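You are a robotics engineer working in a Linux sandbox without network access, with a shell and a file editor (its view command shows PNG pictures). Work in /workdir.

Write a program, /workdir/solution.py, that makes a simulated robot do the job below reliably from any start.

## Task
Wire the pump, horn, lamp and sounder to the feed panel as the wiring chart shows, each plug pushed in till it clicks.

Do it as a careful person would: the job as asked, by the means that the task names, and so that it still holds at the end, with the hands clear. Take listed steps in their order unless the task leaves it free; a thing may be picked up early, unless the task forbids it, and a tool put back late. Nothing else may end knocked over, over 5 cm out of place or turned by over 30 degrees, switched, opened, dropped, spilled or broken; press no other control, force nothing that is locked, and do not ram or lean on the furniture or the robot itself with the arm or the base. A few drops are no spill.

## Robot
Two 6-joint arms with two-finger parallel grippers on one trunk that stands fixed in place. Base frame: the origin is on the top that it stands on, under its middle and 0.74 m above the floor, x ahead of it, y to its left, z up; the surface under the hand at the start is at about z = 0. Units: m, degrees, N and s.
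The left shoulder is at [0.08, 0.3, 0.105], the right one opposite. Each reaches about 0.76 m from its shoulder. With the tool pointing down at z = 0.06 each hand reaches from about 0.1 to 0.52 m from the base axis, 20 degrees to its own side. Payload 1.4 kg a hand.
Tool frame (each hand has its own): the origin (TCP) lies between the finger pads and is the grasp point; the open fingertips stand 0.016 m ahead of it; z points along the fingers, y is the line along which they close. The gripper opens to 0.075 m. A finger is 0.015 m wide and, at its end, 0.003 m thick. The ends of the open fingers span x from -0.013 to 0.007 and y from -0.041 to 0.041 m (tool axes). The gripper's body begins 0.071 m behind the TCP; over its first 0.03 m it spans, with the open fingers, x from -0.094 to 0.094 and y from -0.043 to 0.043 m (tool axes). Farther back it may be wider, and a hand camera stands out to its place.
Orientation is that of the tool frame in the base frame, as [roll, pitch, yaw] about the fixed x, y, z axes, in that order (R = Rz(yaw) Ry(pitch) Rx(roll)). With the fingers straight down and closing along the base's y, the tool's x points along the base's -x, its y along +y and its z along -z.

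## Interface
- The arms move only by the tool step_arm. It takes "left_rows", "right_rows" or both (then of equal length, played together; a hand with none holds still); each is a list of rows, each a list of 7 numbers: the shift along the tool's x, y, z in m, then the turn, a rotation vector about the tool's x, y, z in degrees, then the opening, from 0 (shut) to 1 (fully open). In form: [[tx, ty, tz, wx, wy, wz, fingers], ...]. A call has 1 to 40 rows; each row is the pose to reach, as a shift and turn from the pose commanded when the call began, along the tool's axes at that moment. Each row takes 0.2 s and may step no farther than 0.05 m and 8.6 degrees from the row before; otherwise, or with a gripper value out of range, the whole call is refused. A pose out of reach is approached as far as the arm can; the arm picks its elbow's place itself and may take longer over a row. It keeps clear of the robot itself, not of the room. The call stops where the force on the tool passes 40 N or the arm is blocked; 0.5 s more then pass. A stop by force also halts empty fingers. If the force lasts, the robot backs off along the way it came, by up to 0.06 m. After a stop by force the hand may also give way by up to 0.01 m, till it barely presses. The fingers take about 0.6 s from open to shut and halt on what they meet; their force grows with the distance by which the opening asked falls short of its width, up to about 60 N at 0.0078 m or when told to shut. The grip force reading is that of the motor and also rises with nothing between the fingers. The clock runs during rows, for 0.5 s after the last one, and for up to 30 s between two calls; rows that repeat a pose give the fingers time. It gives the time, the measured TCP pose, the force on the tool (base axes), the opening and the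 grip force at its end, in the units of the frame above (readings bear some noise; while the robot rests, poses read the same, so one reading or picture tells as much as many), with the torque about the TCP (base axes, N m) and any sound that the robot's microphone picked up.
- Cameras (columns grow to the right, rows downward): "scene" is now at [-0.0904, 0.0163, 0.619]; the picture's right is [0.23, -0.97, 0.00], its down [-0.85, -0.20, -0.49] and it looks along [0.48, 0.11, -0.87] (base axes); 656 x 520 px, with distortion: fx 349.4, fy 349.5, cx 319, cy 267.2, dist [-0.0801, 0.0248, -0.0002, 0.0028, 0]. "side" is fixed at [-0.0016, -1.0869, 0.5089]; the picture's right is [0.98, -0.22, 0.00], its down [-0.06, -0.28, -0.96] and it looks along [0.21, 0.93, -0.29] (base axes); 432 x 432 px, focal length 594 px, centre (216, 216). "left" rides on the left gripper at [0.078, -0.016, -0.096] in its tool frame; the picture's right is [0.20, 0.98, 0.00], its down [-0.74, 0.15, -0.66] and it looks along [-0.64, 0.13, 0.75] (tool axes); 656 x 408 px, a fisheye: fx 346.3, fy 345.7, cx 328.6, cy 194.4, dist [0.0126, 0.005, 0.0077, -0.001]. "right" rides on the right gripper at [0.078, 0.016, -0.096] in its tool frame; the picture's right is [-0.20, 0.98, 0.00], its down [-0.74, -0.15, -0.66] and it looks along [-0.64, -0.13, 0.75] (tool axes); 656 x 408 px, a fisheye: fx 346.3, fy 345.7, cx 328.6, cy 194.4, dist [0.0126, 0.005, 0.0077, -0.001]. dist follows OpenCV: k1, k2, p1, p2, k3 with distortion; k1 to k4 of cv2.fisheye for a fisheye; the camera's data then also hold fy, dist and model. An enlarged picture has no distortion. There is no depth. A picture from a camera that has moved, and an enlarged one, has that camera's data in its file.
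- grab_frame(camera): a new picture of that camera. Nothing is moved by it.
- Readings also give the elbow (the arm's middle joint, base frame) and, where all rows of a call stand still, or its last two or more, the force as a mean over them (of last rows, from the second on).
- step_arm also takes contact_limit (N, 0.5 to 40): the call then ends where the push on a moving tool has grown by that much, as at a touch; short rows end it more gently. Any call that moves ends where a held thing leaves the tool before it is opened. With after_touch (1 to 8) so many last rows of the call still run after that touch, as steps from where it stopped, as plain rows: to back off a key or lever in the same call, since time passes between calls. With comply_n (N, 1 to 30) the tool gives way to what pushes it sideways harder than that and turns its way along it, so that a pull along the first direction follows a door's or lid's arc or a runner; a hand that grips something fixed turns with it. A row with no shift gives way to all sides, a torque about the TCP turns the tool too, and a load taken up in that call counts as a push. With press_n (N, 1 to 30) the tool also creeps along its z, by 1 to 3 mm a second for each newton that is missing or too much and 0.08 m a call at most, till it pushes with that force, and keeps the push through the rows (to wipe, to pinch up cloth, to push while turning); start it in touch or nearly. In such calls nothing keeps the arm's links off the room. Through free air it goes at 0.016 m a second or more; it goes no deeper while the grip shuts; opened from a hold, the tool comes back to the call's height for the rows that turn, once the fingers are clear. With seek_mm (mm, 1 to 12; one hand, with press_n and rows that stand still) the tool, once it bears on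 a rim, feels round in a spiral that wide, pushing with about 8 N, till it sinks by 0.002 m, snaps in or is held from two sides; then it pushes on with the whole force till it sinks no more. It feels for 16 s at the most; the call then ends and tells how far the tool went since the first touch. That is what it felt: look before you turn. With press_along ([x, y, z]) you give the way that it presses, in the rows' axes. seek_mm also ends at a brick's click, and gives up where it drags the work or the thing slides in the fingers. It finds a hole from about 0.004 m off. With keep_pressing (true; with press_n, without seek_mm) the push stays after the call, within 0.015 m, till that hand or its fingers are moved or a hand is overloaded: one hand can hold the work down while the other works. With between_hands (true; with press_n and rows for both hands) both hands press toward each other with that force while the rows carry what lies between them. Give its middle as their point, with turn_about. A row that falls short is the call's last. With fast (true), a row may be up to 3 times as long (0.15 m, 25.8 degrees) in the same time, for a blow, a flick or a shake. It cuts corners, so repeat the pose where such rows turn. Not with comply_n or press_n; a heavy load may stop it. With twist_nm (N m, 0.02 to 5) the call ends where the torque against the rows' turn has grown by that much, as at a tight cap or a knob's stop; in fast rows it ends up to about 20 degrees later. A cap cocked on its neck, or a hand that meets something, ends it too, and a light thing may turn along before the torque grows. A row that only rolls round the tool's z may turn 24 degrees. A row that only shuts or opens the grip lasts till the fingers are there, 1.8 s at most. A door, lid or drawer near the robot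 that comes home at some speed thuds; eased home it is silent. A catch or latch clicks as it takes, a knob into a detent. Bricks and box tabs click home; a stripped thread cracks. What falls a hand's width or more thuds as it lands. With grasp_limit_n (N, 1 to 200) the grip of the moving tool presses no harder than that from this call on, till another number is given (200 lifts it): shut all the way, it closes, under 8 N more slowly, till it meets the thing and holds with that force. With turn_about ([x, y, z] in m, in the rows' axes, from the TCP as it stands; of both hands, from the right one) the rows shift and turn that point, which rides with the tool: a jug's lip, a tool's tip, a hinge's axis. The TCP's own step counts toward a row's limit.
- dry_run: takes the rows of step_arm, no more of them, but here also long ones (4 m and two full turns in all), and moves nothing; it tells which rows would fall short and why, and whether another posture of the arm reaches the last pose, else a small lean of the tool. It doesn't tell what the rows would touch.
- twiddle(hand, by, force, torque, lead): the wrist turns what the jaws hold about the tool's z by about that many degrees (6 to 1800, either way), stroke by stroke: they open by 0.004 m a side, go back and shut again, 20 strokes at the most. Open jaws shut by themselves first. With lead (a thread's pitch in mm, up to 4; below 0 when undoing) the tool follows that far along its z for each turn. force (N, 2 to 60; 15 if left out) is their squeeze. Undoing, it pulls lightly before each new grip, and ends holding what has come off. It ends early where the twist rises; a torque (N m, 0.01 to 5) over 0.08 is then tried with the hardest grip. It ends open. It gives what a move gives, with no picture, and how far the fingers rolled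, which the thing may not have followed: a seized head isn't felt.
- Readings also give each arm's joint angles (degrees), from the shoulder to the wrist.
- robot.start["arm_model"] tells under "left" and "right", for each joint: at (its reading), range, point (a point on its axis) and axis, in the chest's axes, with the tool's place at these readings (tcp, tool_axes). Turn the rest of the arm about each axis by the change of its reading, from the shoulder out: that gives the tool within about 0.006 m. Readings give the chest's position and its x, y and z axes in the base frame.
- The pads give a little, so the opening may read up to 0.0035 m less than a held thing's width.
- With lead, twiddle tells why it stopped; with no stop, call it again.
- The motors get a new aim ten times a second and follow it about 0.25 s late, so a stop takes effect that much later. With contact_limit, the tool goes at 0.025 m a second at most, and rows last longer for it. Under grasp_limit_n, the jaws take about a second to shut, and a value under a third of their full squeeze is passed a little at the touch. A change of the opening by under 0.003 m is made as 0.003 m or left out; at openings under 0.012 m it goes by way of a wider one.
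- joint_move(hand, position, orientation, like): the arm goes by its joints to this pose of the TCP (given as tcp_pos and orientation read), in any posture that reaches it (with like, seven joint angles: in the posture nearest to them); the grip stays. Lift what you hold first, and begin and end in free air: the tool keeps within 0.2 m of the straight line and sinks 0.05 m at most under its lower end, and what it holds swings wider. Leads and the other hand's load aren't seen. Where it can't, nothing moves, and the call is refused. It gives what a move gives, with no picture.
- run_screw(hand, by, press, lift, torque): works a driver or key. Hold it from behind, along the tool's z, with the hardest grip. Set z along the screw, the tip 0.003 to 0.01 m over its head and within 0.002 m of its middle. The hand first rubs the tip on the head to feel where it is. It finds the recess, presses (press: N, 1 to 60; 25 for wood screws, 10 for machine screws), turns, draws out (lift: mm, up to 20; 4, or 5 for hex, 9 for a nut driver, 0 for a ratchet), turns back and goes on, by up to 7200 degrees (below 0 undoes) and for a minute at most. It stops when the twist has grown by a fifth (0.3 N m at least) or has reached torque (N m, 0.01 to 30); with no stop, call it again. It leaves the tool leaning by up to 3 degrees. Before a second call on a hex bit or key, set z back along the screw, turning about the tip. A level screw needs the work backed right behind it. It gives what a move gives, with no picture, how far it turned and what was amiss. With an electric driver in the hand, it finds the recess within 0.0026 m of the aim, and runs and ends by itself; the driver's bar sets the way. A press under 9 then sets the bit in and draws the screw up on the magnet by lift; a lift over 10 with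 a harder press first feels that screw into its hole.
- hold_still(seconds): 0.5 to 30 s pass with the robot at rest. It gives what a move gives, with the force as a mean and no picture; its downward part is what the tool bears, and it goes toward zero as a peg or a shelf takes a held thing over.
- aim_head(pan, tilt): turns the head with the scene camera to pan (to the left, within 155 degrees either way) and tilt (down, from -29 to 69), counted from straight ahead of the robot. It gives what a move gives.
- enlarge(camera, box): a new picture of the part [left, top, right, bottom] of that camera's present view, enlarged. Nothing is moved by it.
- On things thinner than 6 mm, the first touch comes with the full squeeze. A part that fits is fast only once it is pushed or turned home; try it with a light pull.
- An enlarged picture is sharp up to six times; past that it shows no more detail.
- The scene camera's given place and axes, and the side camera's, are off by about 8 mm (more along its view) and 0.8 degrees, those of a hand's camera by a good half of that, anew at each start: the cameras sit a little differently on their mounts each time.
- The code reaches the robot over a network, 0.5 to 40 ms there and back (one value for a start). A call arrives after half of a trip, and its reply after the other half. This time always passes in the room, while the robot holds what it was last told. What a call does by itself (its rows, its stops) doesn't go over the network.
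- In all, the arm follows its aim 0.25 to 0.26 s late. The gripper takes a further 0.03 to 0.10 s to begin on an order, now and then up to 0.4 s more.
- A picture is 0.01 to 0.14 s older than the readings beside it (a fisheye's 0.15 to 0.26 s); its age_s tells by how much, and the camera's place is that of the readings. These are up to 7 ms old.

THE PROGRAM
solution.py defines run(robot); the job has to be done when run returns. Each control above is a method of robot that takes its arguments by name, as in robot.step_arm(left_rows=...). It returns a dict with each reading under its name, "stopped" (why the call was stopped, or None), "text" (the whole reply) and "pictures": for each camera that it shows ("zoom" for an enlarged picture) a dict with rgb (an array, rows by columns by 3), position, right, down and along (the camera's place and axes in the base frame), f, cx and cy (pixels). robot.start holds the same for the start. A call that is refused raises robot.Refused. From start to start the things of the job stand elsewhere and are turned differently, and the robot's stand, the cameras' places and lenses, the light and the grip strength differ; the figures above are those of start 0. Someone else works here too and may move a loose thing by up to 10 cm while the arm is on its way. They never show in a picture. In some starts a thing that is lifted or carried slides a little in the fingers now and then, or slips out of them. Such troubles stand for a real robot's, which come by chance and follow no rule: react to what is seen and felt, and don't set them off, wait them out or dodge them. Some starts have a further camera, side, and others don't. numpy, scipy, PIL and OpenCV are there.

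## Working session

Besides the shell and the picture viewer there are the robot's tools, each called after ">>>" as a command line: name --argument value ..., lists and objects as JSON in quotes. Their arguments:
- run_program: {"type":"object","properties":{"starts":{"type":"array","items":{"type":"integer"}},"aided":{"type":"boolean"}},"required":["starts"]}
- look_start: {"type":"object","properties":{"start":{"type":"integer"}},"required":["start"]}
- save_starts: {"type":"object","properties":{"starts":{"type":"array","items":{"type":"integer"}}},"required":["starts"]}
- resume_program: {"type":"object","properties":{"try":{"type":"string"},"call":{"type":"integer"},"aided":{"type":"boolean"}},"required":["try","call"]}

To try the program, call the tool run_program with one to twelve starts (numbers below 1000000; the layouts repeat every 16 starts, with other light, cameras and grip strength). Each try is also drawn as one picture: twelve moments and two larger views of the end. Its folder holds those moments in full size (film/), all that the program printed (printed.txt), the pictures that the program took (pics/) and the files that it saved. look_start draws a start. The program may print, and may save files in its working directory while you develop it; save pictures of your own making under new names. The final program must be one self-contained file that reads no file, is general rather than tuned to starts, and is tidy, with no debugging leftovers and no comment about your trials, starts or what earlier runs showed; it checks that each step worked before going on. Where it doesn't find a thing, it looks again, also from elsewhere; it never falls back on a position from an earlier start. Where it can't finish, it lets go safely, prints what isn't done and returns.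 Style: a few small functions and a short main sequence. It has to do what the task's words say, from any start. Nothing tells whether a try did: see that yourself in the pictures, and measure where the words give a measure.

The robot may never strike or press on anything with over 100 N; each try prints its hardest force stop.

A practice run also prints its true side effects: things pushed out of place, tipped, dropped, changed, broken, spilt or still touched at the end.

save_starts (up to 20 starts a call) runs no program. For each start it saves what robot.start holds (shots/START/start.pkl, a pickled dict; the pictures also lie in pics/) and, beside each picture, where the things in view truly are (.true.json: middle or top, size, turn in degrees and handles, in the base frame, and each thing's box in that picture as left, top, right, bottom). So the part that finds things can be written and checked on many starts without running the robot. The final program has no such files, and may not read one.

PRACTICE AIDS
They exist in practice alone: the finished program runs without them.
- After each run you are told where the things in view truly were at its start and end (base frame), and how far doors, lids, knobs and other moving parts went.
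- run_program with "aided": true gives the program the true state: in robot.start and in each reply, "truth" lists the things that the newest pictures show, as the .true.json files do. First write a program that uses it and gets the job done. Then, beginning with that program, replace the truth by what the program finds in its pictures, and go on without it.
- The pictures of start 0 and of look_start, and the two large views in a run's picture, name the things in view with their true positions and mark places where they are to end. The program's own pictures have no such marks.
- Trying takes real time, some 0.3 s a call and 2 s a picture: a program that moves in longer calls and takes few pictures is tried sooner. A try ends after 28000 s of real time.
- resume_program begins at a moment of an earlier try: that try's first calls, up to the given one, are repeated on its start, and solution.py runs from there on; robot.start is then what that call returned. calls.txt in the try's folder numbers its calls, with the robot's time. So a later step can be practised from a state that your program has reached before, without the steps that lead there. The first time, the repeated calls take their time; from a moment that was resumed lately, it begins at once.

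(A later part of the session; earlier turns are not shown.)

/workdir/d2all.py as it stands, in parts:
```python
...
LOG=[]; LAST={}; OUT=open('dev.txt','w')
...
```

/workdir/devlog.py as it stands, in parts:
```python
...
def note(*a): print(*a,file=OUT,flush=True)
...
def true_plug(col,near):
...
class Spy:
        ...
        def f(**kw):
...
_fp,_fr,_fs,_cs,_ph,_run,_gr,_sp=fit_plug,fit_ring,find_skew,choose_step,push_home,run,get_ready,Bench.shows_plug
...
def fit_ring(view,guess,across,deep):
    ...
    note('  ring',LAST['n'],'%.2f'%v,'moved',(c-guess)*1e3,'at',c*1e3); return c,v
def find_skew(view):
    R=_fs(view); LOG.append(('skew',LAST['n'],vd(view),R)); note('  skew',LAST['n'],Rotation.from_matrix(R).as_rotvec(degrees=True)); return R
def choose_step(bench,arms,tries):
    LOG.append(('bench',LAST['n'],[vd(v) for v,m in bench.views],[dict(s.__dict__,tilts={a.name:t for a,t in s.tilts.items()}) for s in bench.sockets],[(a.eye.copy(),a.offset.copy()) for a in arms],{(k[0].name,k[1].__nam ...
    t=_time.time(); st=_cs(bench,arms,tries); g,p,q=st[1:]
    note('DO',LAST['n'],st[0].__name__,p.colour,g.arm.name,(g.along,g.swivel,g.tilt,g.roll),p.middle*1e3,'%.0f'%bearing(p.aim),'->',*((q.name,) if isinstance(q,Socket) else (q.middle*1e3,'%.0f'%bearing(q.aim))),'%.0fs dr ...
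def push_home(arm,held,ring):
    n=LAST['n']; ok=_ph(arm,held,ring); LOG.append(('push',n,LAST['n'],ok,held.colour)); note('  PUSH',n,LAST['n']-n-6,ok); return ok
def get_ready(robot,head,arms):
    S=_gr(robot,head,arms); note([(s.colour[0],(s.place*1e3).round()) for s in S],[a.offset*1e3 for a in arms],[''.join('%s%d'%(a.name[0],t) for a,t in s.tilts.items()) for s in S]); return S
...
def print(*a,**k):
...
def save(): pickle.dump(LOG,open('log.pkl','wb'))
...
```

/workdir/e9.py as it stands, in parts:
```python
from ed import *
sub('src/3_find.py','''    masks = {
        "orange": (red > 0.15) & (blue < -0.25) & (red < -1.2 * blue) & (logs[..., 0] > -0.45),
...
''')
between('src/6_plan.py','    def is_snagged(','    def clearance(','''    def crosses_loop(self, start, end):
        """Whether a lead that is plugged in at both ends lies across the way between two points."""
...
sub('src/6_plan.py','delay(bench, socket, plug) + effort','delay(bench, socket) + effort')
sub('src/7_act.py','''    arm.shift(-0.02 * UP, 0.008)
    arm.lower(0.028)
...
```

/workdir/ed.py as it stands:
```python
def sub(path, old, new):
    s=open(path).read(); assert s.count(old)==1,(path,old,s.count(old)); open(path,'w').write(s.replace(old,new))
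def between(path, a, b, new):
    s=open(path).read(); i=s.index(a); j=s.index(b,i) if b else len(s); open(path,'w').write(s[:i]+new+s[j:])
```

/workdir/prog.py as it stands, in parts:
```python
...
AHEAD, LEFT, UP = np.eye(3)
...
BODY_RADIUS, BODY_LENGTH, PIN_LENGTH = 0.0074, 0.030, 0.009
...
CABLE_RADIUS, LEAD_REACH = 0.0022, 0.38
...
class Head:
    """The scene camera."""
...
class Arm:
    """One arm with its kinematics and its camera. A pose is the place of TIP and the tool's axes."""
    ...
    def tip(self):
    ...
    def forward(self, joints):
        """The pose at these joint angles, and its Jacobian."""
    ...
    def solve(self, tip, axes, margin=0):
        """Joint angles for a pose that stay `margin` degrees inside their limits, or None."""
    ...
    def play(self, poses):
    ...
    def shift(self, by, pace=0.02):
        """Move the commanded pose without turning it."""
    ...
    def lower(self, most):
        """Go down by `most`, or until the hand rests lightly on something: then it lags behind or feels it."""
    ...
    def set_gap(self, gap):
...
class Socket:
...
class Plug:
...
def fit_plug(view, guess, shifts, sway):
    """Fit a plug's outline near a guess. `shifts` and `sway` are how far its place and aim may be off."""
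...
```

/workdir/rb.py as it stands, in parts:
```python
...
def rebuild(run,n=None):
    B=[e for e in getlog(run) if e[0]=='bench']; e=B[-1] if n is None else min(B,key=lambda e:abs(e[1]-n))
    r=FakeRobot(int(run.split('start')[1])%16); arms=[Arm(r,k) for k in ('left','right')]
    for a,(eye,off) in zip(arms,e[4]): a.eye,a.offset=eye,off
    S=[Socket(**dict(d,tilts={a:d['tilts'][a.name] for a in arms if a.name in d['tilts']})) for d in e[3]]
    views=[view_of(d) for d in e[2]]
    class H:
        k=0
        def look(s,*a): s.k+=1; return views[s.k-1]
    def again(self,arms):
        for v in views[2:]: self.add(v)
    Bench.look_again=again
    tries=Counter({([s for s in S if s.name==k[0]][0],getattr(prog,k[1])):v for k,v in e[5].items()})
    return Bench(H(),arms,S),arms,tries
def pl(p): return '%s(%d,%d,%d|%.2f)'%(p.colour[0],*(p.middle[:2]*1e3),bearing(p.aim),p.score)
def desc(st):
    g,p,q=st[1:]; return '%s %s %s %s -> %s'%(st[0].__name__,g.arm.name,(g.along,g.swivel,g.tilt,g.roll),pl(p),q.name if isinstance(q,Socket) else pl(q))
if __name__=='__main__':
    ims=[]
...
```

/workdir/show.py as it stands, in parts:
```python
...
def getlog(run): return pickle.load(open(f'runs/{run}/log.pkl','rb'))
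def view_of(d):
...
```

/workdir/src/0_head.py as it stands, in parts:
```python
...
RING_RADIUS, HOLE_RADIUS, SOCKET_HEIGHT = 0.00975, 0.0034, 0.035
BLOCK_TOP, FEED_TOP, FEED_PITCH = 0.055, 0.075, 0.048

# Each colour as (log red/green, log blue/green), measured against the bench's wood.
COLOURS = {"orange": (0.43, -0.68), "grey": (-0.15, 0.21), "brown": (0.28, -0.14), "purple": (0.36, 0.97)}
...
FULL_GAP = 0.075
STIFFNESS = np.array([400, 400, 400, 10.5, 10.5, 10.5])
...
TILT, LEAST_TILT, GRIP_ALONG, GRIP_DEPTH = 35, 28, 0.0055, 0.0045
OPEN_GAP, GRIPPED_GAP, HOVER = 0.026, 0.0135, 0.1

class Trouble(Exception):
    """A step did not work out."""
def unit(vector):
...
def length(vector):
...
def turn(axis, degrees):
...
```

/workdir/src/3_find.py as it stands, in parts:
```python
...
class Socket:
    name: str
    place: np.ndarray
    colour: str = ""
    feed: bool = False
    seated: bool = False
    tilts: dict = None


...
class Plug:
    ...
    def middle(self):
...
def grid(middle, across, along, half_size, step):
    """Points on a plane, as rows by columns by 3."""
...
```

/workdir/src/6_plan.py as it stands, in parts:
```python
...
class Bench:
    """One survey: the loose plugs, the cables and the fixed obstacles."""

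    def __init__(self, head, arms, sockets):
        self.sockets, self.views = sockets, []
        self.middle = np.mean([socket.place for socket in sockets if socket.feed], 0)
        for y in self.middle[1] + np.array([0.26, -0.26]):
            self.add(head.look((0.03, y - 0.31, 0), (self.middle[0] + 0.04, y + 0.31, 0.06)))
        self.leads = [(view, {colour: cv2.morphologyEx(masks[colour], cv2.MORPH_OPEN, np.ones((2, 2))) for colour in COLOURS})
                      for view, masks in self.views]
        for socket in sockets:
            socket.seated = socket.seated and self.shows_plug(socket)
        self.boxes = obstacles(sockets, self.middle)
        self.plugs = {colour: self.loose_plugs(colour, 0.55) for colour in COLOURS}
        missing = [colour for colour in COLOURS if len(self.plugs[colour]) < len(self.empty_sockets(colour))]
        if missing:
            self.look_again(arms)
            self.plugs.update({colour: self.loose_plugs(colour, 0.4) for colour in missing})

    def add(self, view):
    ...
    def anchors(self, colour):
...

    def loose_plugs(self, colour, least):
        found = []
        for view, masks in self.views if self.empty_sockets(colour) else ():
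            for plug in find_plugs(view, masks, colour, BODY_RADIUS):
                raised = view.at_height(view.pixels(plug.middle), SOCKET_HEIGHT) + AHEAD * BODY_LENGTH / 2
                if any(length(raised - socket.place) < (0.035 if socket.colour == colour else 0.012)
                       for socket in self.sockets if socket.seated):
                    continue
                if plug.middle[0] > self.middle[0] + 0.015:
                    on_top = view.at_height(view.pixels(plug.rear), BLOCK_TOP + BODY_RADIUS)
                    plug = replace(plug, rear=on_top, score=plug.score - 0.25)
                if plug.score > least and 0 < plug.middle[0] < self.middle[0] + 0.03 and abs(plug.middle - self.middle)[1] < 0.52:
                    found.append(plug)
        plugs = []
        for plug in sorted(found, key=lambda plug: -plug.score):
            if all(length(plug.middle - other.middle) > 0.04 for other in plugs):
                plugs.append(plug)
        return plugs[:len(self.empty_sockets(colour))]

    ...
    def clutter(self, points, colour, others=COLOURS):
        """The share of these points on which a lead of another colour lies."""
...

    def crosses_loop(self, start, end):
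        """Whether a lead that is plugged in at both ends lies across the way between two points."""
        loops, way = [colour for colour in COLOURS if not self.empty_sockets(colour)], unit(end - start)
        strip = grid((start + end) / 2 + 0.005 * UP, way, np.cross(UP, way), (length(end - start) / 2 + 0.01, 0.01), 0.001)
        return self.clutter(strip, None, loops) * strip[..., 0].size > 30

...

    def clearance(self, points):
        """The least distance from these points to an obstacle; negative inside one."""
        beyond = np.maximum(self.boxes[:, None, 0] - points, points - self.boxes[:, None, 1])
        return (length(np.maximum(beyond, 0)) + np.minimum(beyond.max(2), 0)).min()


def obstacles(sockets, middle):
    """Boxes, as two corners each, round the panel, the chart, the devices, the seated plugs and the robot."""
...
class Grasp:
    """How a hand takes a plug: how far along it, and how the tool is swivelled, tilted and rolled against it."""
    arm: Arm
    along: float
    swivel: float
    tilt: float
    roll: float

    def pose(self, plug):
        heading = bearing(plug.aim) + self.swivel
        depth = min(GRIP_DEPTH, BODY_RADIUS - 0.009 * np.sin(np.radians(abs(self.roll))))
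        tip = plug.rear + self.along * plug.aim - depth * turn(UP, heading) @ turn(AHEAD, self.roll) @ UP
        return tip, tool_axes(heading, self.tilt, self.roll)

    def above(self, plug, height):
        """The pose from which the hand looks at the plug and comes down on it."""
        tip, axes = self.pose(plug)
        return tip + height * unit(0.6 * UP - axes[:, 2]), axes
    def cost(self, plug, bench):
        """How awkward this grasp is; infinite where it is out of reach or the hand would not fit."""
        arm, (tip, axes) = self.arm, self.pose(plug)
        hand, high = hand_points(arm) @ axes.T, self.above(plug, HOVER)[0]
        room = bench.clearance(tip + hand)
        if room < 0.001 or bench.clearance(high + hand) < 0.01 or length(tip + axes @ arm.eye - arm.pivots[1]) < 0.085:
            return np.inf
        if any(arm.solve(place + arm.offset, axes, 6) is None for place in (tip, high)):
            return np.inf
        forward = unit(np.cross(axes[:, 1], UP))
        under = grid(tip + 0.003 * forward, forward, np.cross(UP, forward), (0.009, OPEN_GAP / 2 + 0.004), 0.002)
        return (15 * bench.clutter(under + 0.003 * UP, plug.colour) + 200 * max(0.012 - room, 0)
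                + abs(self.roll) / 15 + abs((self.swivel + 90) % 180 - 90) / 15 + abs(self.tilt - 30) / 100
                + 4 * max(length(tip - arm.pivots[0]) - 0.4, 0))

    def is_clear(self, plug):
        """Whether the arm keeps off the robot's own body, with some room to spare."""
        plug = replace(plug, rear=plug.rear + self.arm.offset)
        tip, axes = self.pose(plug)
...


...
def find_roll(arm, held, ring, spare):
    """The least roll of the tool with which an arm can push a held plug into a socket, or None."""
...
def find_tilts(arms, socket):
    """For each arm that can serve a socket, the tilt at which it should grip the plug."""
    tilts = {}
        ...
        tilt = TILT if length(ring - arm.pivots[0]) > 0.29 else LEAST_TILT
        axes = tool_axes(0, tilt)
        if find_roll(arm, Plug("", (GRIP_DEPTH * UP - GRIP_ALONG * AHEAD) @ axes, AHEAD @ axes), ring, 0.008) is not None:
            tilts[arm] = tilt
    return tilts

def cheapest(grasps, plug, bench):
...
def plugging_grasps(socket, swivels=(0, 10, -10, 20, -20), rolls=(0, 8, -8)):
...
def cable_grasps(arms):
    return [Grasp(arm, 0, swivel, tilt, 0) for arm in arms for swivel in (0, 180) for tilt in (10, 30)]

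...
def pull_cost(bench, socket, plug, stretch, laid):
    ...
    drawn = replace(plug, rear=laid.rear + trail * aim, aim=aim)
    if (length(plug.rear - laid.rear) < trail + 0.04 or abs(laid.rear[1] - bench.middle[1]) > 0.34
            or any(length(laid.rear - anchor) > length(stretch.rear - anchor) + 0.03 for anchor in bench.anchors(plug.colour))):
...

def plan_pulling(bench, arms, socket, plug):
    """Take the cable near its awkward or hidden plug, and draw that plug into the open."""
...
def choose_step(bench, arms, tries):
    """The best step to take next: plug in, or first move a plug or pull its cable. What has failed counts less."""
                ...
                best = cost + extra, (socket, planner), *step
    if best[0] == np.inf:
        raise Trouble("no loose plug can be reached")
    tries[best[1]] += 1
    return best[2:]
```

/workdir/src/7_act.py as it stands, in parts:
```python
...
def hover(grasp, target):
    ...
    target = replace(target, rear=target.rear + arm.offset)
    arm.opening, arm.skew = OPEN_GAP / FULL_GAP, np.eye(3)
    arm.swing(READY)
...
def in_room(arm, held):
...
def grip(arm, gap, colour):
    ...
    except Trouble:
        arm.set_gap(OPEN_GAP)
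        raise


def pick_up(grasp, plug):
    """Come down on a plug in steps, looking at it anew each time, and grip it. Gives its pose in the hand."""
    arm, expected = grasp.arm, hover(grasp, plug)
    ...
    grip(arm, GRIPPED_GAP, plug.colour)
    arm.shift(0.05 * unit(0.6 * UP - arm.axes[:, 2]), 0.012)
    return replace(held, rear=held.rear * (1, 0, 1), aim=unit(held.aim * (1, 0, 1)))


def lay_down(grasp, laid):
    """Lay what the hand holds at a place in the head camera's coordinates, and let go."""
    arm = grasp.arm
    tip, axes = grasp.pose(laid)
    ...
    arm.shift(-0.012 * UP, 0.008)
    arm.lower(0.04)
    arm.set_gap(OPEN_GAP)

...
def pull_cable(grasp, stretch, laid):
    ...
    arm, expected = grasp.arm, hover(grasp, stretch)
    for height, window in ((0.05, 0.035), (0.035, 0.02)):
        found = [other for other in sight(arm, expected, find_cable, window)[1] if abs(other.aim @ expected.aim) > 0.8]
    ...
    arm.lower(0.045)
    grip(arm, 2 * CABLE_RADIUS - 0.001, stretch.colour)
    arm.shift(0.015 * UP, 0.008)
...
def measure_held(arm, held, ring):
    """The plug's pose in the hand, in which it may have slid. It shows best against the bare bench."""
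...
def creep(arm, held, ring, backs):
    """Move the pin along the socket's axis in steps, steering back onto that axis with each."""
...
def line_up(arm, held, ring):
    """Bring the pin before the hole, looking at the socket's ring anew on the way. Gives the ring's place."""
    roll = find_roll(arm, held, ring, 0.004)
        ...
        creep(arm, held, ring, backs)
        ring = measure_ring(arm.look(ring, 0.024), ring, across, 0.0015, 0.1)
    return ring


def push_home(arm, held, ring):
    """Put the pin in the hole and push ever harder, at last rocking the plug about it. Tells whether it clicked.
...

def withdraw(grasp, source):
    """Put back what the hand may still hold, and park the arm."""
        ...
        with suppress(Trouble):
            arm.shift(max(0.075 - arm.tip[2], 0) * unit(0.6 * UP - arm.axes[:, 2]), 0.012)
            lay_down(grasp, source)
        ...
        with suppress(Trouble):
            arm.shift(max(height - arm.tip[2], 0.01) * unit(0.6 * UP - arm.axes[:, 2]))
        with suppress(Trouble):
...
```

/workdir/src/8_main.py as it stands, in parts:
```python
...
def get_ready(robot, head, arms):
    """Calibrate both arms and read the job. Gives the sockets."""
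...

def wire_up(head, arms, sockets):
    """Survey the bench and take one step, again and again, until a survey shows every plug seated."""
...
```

```bash
cd /workdir && cat > t24.py <<'E'
# depth of seated plugs from the survey views vs truth
from show import *
import multiprocessing as mp
def job(run):
    L=getlog(run); face=None; last={}; out=[]
    for e in L:
        if e[0]=='step' and e[3].get('truth'):
            for t in e[3]['truth']:
                if 'rack' in t['name'] and face is None: face=t['centre'][0]
                if t['name'].endswith('plug') and face and abs(t['centre'][2]-.034)<.004 and t['centre'][0]>face-.008: last[t['name'][:-5],round(t['centre'][1]/.024+.3)]=t['centre']
        if e[0]=='bench': B,T=e,dict(last)
    S=[Socket(**d) for d in B[3]]; mid=np.mean([s.place for s in S if s.feed],0)
    for s in S:
        if not s.seated: continue
        v=view_of(B[2][int(s.place[1]<mid[1])]); c=min((c for k,c in T.items() if k[0]==s.colour),key=lambda c:abs(c[1]-s.place[1]))
        p=fit_plug(v,Plug(s.colour,s.place-(BODY_LENGTH+.001)*AHEAD,AHEAD),np.array([.002*AHEAD,.0007*LEFT,.0005*UP]),np.array([.03*LEFT,.02*UP]))
        out.append((s.colour,(c[0]-face)*1e3,((p.rear+BODY_LENGTH*p.aim-s.place)*1e3),p.score))
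    return run,out
if __name__=='__main__':
    for run,out in mp.Pool(2).map(job,sys.argv[1:]): print(run,' '.join('%s%+.0f:%+.1f(%.2f)'%(c[0],t,d[0],s) for c,t,d,s in out))
E
export OMP_NUM_THREADS=1; python3 t24.py 026_start{17,18,19,20,22,23,24,25,26,27,29,31}
```

```text
026_start17 o+0:-0.4(0.48) o+0:-0.5(0.47) g+0:-0.3(0.43) b-2:-1.5(0.35) b+0:+0.4(0.38) p-2:-1.8(0.40) p+0:-0.1(0.42)
026_start18 o+0:-0.5(0.45) g+0:-1.3(0.41) g-1:-1.0(0.42) b+0:-0.9(0.39) b-1:-0.4(0.39) p+0:-0.7(0.40) p+0:-0.3(0.42)
026_start19 o+0:-0.6(0.46) o+0:+0.1(0.46) g+0:-0.5(0.43) g-1:-0.1(0.43) b+0:-0.4(0.43) b+0:+0.7(0.39) p+0:+0.2(0.46)
026_start20 o+0:+0.1(0.42) o+0:+0.8(0.38) g+0:-0.2(0.40) g+0:+0.9(0.45) b-1:-0.3(0.36) p+0:+0.3(0.38) p+0:+1.8(0.40)
026_start22 o+0:+0.8(0.43) g+0:-0.2(0.42) g-3:-0.8(0.39) b+0:-0.3(0.38) b+0:+0.8(0.36) p-3:-2.3(0.34) p-1:-0.2(0.38)
026_start23 o+0:-0.5(0.43) o+0:+0.4(0.43) g-1:-1.2(0.42) g+0:+0.0(0.43) b+0:-0.2(0.37) b+0:+0.4(0.37) p-1:+0.3(0.39)
026_start24 o+0:+0.7(0.44) o+0:+0.6(0.43) g+0:+1.5(0.47) b-2:-0.5(0.40) b+0:+1.0(0.37) p+0:+0.4(0.39) p+0:+2.3(0.44)
026_start25 o+0:-0.2(0.42) o-4:-2.3(0.36) g+0:+0.5(0.40) g+0:+1.5(0.47) b+0:+0.9(0.36) p+0:+0.1(0.42) p+0:+0.5(0.42)
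026_start26 o-2:-1.4(0.46) o-1:-0.4(0.45) g+0:-0.9(0.45) b+0:-0.5(0.38) b+0:+0.2(0.39) p+0:-1.0(0.41) p+0:-0.3(0.43)
026_start27 o+0:-0.8(0.42) o+0:+0.1(0.39) g+0:+0.1(0.39) b+0:+0.1(0.39) b+0:+0.3(0.35) p+0:-0.2(0.38) p+0:+0.7(0.41)
026_start29 o+0:-0.5(0.41) o+0:+0.2(0.40) g+0:+1.4(0.40) g+0:+1.2(0.44) b+0:-0.6(0.36) b+0:+0.8(0.35) p+0:+0.0(0.41)
026_start31 o+0:-0.4(0.45) o+0:+0.2(0.44) g+0:+0.8(0.43) g+0:+1.6(0.47) b+0:-0.1(0.42) b+0:+0.7(0.39) p-1:-0.3(0.45)
```

```bash
cd /workdir && cp -r src src_v3 && cat > e10.py <<'E'
from ed import *
sub('src/0_head.py','OPEN_GAP, GRIPPED_GAP, HOVER = 0.026, 0.0135, 0.1','OPEN_GAP, CABLE_GAP, GRIPPED_GAP, HOVER = 0.026, 0.018, 0.0135, 0.1')
P='src/6_plan.py'
sub(P,'''    def __init__(self, head, arms, sockets):
        self.sockets, self.views = sockets, []
''','''    def __init__(self, head, arms, sockets, failures):
        self.sockets, self.failures, self.views = sockets, failures, []
''')
sub(P,'''    def loose_plugs(self, colour, least):
''','''    def failures_at(self, thing):
        return sum(other.colour == thing.colour and length(other.rear - thing.rear) < 0.015 for other in self.failures)

    def loose_plugs(self, colour, least):
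        """A lead's loose plugs. One on which two tries have failed is left out, so that its cable is pulled."""
''')
sub(P,'(0.035 if socket.colour == colour else 0.012)','(0.06 if socket.colour == colour else 0.012)')
sub(P,'''            if all(length(plug.middle - other.middle) > 0.04 for other in plugs):
''','''            if self.failures_at(plug) < 2 and all(length(plug.middle - other.middle) > 0.04 for other in plugs):
''')
between(P,'    def crosses_loop(','    def clearance(','''    def crosses(self, start, end, colour, ends):
        """Whether another lead with so many of its ends plugged in lies across the way between two points."""
        leads, way = [other for other in COLOURS if len(self.anchors(other)) == ends], unit(end - start)
        strip = grid((start + end) / 2 + 0.005 * UP, way, np.cross(UP, way), (length(end - start) / 2 + 0.01, 0.01), 0.001)
        return self.clutter(strip, colour, leads) * strip[..., 0].size > 30

    def is_snagged(self, plug, socket):
        """Whether a finished lead lies across the part of a cable that is lifted on the way to a socket."""
        behind = np.clip((plug.rear - socket.place)[1] * plug.aim[1], 0.07, 0.3)
        return self.crosses(plug.rear + BODY_LENGTH * plug.aim, plug.rear - behind * plug.aim, plug.colour, 2)

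''')
sub(P,'''    roll: float

''','''    roll: float
    gap: float = OPEN_GAP

''')
between(P,'        forward = unit(np.cross(axes[:, 1], UP))','    def is_clear(','''        forward = unit(np.cross(axes[:, 1], UP))
        under = grid(tip + 0.003 * forward, forward, np.cross(UP, forward), (0.009, self.gap / 2 + 0.004), 0.002)
        eyes = np.linspace(tip, high, 5)[:3] + axes @ arm.eye
        hidden = bench.clearance(np.linspace(plug.rear, eyes, 25)[3:].reshape(-1, 3)) < 0.003
        return (15 * bench.clutter(under + 0.003 * UP, plug.colour) + 200 * max(0.012 - room, 0) + 5 * hidden
                + abs(self.roll) / 15 + abs((self.swivel + 90) % 180 - 90) / 15 + abs(self.tilt - 30) / 100
                + 4 * max(length(tip - arm.pivots[0]) - 0.4, 0) + 1.5 * bench.failures_at(plug))

''')
between(P,'''        axes = tool_axes(0, tilt)
        if find_roll(''','    return tilts','''        holds = [Plug("", (GRIP_DEPTH * UP - GRIP_ALONG * AHEAD) @ axes, AHEAD @ axes)
                 for axes in (tool_axes(0, angle) for angle in {tilt, LEAST_TILT})]
        if all(find_roll(arm, held, ring, 0.008) is not None for held in holds):
            tilts[arm] = tilt
''')
sub(P,'Grasp(arm, 0, swivel, tilt, 0) for','Grasp(arm, 0, swivel, tilt, 0, CABLE_GAP) for')
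between(P,'''    if (length(plug.rear - laid.rear) < trail + 0.04''','def plan_pulling(','''    if length(plug.rear - laid.rear) < trail + 0.04 or abs(laid.rear[1] - bench.middle[1]) > 0.34:
        return np.inf
    for anchor in bench.anchors(plug.colour):
        if 1.08 * length(stretch.rear - anchor) < max(length(laid.rear - anchor), 0.13):
            return np.inf
    pushed = sum(max(length(stretch.rear - other.rear) - length(laid.rear - other.rear), 0)
                 for other in bench.plugs[plug.colour])
    crossed = sum(cost * bench.crosses(stretch.rear, laid.rear, plug.colour, ends) for ends, cost in enumerate((0.6, 3, 15)))
    return (crossed + 15 * pushed + 2 * bench.is_snagged(drawn, socket) + 30 * max(0.08 - bench.clearance(drawn.middle), 0)
            + 3 * trail + 3 * length(laid.rear - stretch.rear) + 1 - stretch.score)


''')
between(P,'''    if best[0] == np.inf:
        raise''',None,'''    if best[0] == np.inf:
        return None
    tries[best[1]] += 1
    return best[2:]


def choose_pressing(bench, tries):
    """The step that pushes a plug home again where a tug on its lead has drawn it out a little."""
    for socket in bench.sockets:
        if socket.gap > MOST_GAP and tries[socket] < 3:
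            tries[socket] += 1
            plug = Plug(socket.colour, socket.place - (BODY_LENGTH + socket.gap) * AHEAD, AHEAD)
            grasp = cheapest(plugging_grasps(socket, (0,), range(-40, 41, 10)), plug, bench)[1]
            if grasp:
                return press_in, grasp, plug
    return None

''')
sub('src/0_head.py','BLOCK_TOP, FEED_TOP, FEED_PITCH = 0.055, 0.075, 0.048\n','BLOCK_TOP, FEED_TOP, FEED_PITCH = 0.055, 0.075, 0.048\nMOST_GAP = 0.0013\n')
sub('src/3_find.py','    seated: bool = False\n','    seated: bool = False\n    gap: float = 0.0\n')
sub('src/5_fit.py','def find_skew(','''def measure_gap(head, socket):
    """How far a seated plug stands out from its socket's ring."""
    view = head.look(socket.place - (0.05, 0.025, 0.02), socket.place + (0.01, 0.025, 0.02))
    ring = fit_ring(view, socket.place, 0.0007, 0.0001)[0]
    guess = Plug(socket.colour, ring - (BODY_LENGTH + 0.002) * AHEAD, AHEAD)
    plug = fit_plug(view, guess, np.diag([0.003, 0.0007, 0.0005]), np.array([0.03 * LEFT, 0.02 * UP]))
    return (ring - plug.rear) @ AHEAD - BODY_LENGTH


def find_skew(''')
A='src/7_act.py'
sub(A,'arm.opening, arm.skew = OPEN_GAP / FULL_GAP, np.eye(3)','arm.opening, arm.skew = grasp.gap / FULL_GAP, np.eye(3)')
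sub(A,'def pick_up(grasp, plug):','def take_hold(grasp, plug):')
sub(A,'''    arm.shift(0.05 * unit(0.6 * UP - arm.axes[:, 2]), 0.012)
    return replace(held, rear=held.rear * (1, 0, 1), aim=unit(held.aim * (1, 0, 1)))
''','''    return replace(held, rear=held.rear * (1, 0, 1), aim=unit(held.aim * (1, 0, 1)))


def lift(arm, height):
    arm.shift(height * unit(0.6 * UP - arm.axes[:, 2]), 0.012)
''')
sub(A,'''    pick_up(grasp, plug)
    lay_down''','''    take_hold(grasp, plug)
    lift(grasp.arm, 0.05)
    lay_down''')
sub(A,'''    arm.lower(0.04)
    arm.set_gap(OPEN_GAP)''','''    arm.lower(0.04)
    arm.set_gap(grasp.gap)''')
sub(A,'((0.05, 0.035), (0.035, 0.02))','((0.05, 0.035), (0.035, 0.02), (0.032, 0.015))')
between(A,'def push_home(','def withdraw(','''def push_home(arm, held, ring, steps):
    """Push a plug whose pin is in the hole ever harder, at last rocking it. Tells whether it clicked.

    The wrist is soft, so each joint is commanded ahead by what the push will bend it back.
    """
    pin, axes, aim = arm.true_axes @ held.point, arm.axes, arm.joints
    arm.heard, clicks = "", 0
    with suppress(Trouble):
        for step in range(steps):
            rock = turn(turn(AHEAD, 60 * step) @ UP, 0.35 * min(step, 18) if step > 5 else 0)
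            depth = (arm.tip + pin - ring) @ AHEAD + 0.0007
            straight = arm.solve(ring + depth * AHEAD - rock @ pin, rock @ axes)
            clicks += "snap" in arm.heard
            if straight is None or clicks > 1:
                break
            leaning = straight + arm.forward(straight)[2][:3].T @ (min(3 + 3 * step, 16) * AHEAD) / STIFFNESS
            arm.play([arm.forward(aim + share * (leaning - aim)) for share in (0, 0.5, 1, 1)])
            aim = leaning
        arm.play([arm.forward(aim + share * (arm.joints - aim)) for share in np.linspace(0, 1, 9)])
    return "snap" in arm.heard


def plug_in(grasp, plug, socket):
    """Take a plug from the bench and seat it in its socket."""
    arm, ring = grasp.arm, socket.place + grasp.arm.offset
    held = take_hold(grasp, plug)
    lift(arm, 0.05)
    for _ in range(3):
        held = measure_held(arm, held, ring)
        ring = line_up(arm, held, ring)
        if push_home(arm, held, ring, 24):
            socket.seated = True
            arm.set_gap(OPEN_GAP)
            return
        arm.shift(-0.025 * AHEAD, 0.008)
    raise Trouble(f"the {plug.colour} plug did not click into {socket.name}")


def press_in(grasp, plug):
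    """Push a seated plug fully home."""
    arm, held = grasp.arm, take_hold(grasp, plug)
    push_home(arm, held, in_room(arm, held).point, 9)
    arm.set_gap(OPEN_GAP)


''')
sub(A,'''    """Bring the pin before the hole, looking''','''    """Bring the pin into the mouth of the hole, looking''')
sub(A,'''ring, across, 0.0015, 0.1)
''','''ring, across, 0.0015, 0.1)
    creep(arm, held, ring, (0.011, 0.007, 0.004, 0.001, -0.002))
''')
sub(A,'arm.shift(max(0.075 - arm.tip[2], 0) * unit(0.6 * UP - arm.axes[:, 2]), 0.012)','lift(arm, max(0.075 - arm.tip[2], 0))')
sub(A,'arm.shift(max(height - arm.tip[2], 0.01) * unit(0.6 * UP - arm.axes[:, 2]))','lift(arm, max(height - arm.tip[2], 0.01))')
sub(A,'''            arm.set_gap(OPEN_GAP)
        with suppress''','''            arm.set_gap(grasp.gap)
        with suppress''')
between('src/8_main.py','def wire_up(',None,'''def carry_out(step, failures):
    action, grasp, *targets = step
    try:
        action(grasp, *targets)
    except Trouble as trouble:
        print(f"Starting afresh: {trouble}.")
        failures.append(targets[0])
    withdraw(grasp, targets[0])


def wire_up(head, arms, sockets):
    """Survey the bench and take one step, again and again, until a survey shows every plug fully seated."""
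    tries, failures = Counter(), []
    for _ in range(60):
        bench = Bench(head, arms, sockets, failures)
        if all(socket.seated for socket in sockets):
            for socket in sockets:
                socket.gap = measure_gap(head, socket)
            step = choose_pressing(bench, tries)
            if not step:
                return
        else:
            step = choose_step(bench, arms, tries)
        if step:
            carry_out(step, failures)
        elif failures:
            failures.clear()
        else:
            raise Trouble("no loose plug can be reached")


def run(robot):
    head, arms, sockets = Head(robot), [Arm(robot, "left"), Arm(robot, "right")], []
    try:
        sockets = get_ready(robot, head, arms)
        wire_up(head, arms, sockets)
    except (Trouble, robot.Refused) as trouble:
        print(f"Giving up: {trouble}.")
    missing = [f"{socket.colour} plug in {socket.name}" for socket in sockets if not socket.seated or socket.gap > MOST_GAP]
    print("Not done: " + (", ".join(missing) or "the whole job") if missing or not sockets else "All plugs are seated.")
''')
D='devlog.py'
sub(D,'''    t=_time.time(); st=_cs(bench,arms,tries); g,p,q=st[1:]
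''','''    LOG.append(('failures',LAST['n'],[f.__dict__ for f in bench.failures]))
    t=_time.time(); st=_cs(bench,arms,tries)
    if not st: note('>>',LAST['n'],'NO STEP'); return st
    g,p,q=st[1:]
''')
sub(D,"for k,v in tries.items()})); save()","for k,v in tries.items() if isinstance(k,tuple)})); save()")
sub(D,'''def push_home(arm,held,ring):
    n=LAST['n']; ok=_ph(arm,held,ring); LOG.append(('push',n,LAST['n'],ok,held.colour)); note('  PUSH',n,LAST['n']-n-6,ok); return ok
''','''def push_home(arm,held,ring,steps):
    n=LAST['n']; ok=_ph(arm,held,ring,steps); LOG.append(('push',n,LAST['n'],ok,held.colour)); note('  PUSH',n,LAST['n']-n-1,ok); return ok
_mg,_cp=measure_gap,choose_pressing
FORCE=True; FORCED=set()
def measure_gap(head,socket):
    g=_mg(head,socket); t=true_plug(socket.colour,socket.place)
    note('GAP',LAST['n'],socket.name,socket.colour,'%.1f'%(g*1e3),t and t['centre']); return g
def choose_pressing(bench,tries):
    st=_cp(bench,tries)
    if not st and FORCE and len(FORCED)<3:
        s=bench.sockets[np.random.default_rng().choice([k for k in range(8) if k not in FORCED])]; FORCED.add(bench.sockets.index(s)); g=s.gap; s.gap=.0014
        st=_cp(bench,tries); s.gap=g
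        if not st: note('>>',LAST['n'],'NO PRESS GRASP',s.name)
    if st: g,p=st[1:]; note('DO',LAST['n'],'press_in',p.colour,g.arm.name,(g.along,g.swivel,g.tilt,g.roll),p.middle*1e3)
    save(); return st
''')
sub('rb.py','return Bench(H(),arms,S),arms,tries',"F=[f for f in getlog(run) if f[0]=='failures' and f[1]==e[1]]\n    return Bench(H(),arms,S,[Plug(**d) for d in F[0][2]] if F else []),arms,tries")
sub('rb.py',"def desc(st):\n","def desc(st):\n    if not st: return 'none'\n")
E
python3 e10.py && ./mk.sh devlog.py && cat > t25.py <<'E'
from rb import *
import glob
for run in sorted(glob.glob('runs/026_start*')):
    run=run.split('/')[1]; b,arms,tries=rebuild(run,0); out=[]
    for s in b.sockets: s.seated=True; s.tilts=find_tilts(arms,s)
    b.boxes=obstacles(b.sockets,b.middle)
    for s in b.sockets:
        plug=Plug(s.colour,s.place-(BODY_LENGTH+.002)*AHEAD,AHEAD); c,g=cheapest(plugging_grasps(s,(0,),range(-40,41,10)),plug,b)
        out.append(''.join(a.name[0] for a in s.tilts)+':'+('%s%d/%d c%.1f'%(g.arm.name[0],g.tilt,g.roll,c) if g else 'NONE'))
    print(run,'%.2f %.2f'%tuple(b.middle[:2]),' | '.join(out))
E
python3 t25.py
```

```text
026_start17 0.38 0.07 lr:l35/0 c5.7 | l:l35/0 c5.7 | lr:l35/0 c5.7 | lr:r35/0 c5.7 | lr:l35/0 c5.7 | l:l35/0 c5.6 | lr:r35/0 c5.7 | r:r35/0 c5.7
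026_start18 0.45 0.03 lr:l35/0 c5.9 | l:l35/0 c5.7 | lr:l35/0 c5.8 | r:r35/0 c5.7 | lr:l35/0 c5.9 | l:l35/0 c5.6 | lr:r35/0 c5.8 | r:r35/0 c5.6
026_start19 0.43 -0.01 lr:l35/0 c5.7 | l:l35/0 c5.7 | lr:l35/0 c5.8 | r:r35/0 c5.7 | lr:r35/0 c5.8 | l:l35/0 c5.6 | lr:r35/0 c5.7 | r:r35/0 c5.6
026_start20 0.37 0.02 lr:l35/0 c5.7 | l:l35/0 c5.7 | lr:l35/0 c5.7 | lr:r35/0 c5.7 | lr:r35/0 c5.7 | l:l35/0 c5.6 | lr:r35/0 c5.7 | r:r35/0 c5.6
026_start22 0.37 0.02 lr:l35/0 c5.7 | l:l35/0 c5.7 | lr:l35/0 c5.7 | lr:r35/0 c5.7 | lr:r35/0 c5.7 | l:l35/0 c5.6 | lr:r35/0 c5.7 | r:r35/0 c5.6
026_start23 0.37 0.02 lr:l35/0 c5.7 | l:l35/0 c5.7 | lr:l35/0 c5.7 | lr:r35/0 c5.7 | lr:r35/0 c5.7 | l:l35/0 c5.6 | lr:r35/0 c5.7 | r:r35/0 c5.6
026_start24 0.32 0.02 lr:l35/0 c5.7 | l:l28/0 c5.6 | lr:l35/0 c5.7 | lr:r35/0 c5.7 | lr:l35/0 c5.7 | l:l28/0 c5.6 | lr:r35/0 c5.7 | r:r28/0 c5.6
026_start25 0.38 -0.02 lr:l35/0 c5.7 | lr:l35/0 c5.7 | lr:l35/0 c5.7 | r:r35/0 c5.7 | lr:r35/0 c5.7 | l:l35/0 c5.6 | lr:r35/0 c5.7 | r:r35/0 c5.6
026_start26 0.39 0.13 l:l35/0 c5.7 | l:l35/0 c5.6 | lr:l35/0 c5.7 | lr:r35/0 c5.7 | lr:l35/0 c5.7 | l:l35/0 c5.6 | lr:l35/0 c5.7 | lr:r35/0 c5.7
026_start27 0.43 -0.04 lr:l35/0 c5.8 | lr:l35/0 c5.7 | lr:r35/0 c5.8 | r:r35/0 c5.7 | lr:r35/0 c5.7 | l:l35/0 c5.6 | lr:r35/0 c5.7 | r:r35/0 c5.6
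026_start29 0.42 -0.02 lr:l35/0 c5.7 | l:l35/0 c5.7 | lr:l35/0 c5.8 | r:r35/0 c5.7 | lr:r35/0 c5.7 | l:l35/0 c5.6 | lr:r35/0 c5.7 | r:r35/0 c5.6
026_start31 0.38 -0.02 lr:l35/0 c5.7 | lr:l35/0 c5.7 | lr:l35/0 c5.7 | r:r35/0 c5.7 | lr:r35/0 c5.7 | l:l35/0 c5.6 | lr:r35/0 c5.7 | r:r35/0 c5.6
```

```bash
cd /workdir && python3 - <<'E'
from ed import *
sub('src/7_act.py','2 * CABLE_RADIUS - 0.001,','2 * CABLE_RADIUS - 0.0015,')
E
./mk.sh devlog.py; python3 rp.py 2 0.8 026_start17@45,102 026_start20@560,1215 026_start22@602,725 026_start25@530,592,666 026_start31@881
```

```text
Traceback (most recent call last):
  File "/workdir/rp.py", line 14, in <module>
    st=prog.choose_step(b,arms,tries); s=desc(st); g,p,q=st[1:]
                                                         ~~^^^^
TypeError: 'NoneType' object is not subscriptable
```

View /workdir/pics/a.png

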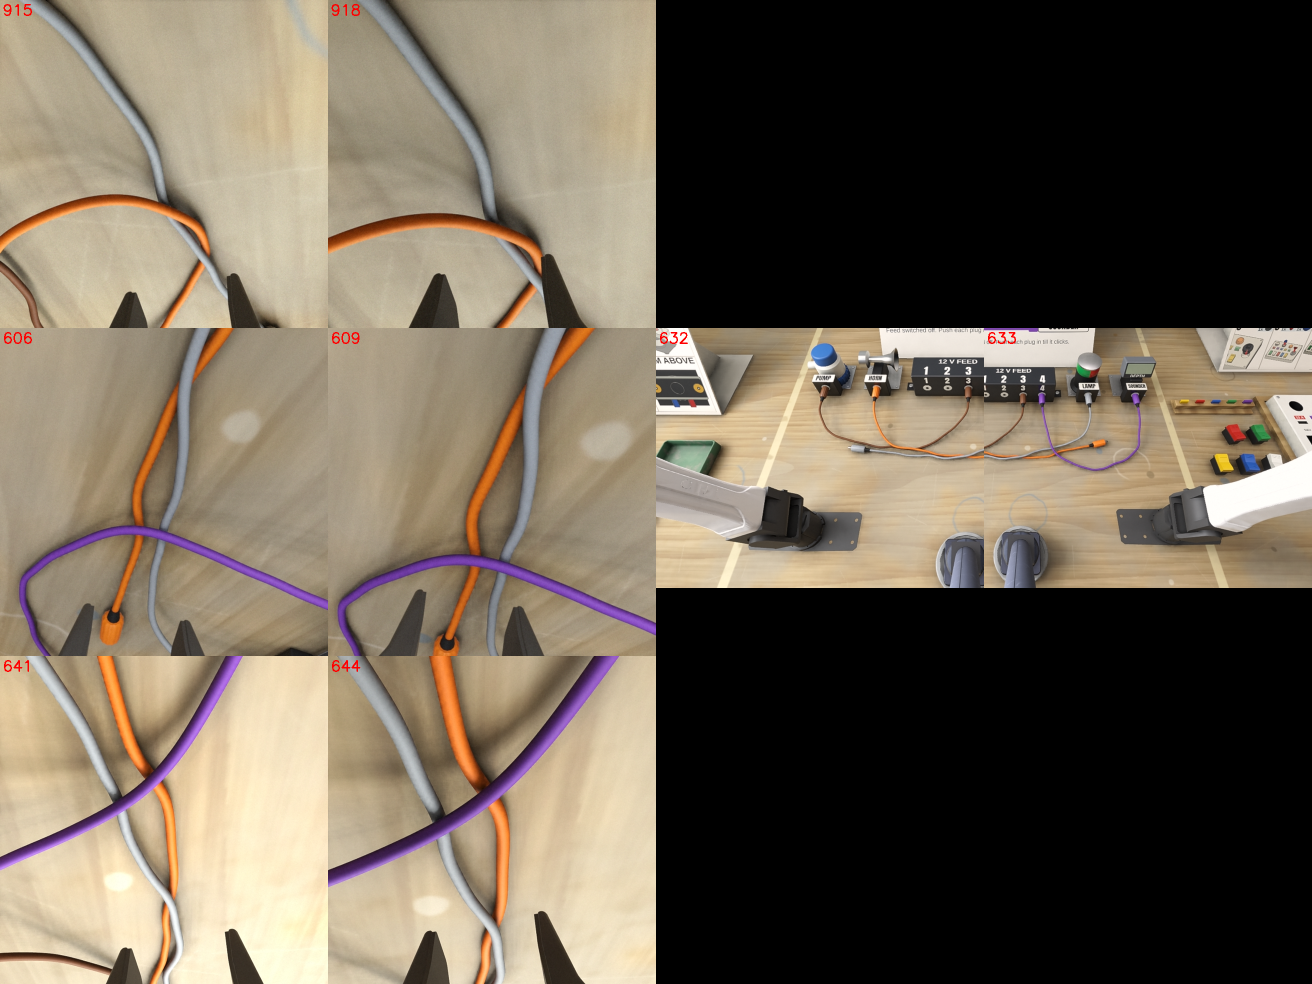

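```bash
cd /workdir && sed -i 's/s=desc(st); g,p,q=st\[1:\]/s=desc(st)\n            if not st: raise Trouble("none")\n            g,p,q=st[1:]/' rp.py && python3 rp.py 2 0.8 026_start17@45,102 026_start20@560,1215 026_start22@602,725 026_start25@530,592,666 026_start31@881
```

```text
(no output)
```

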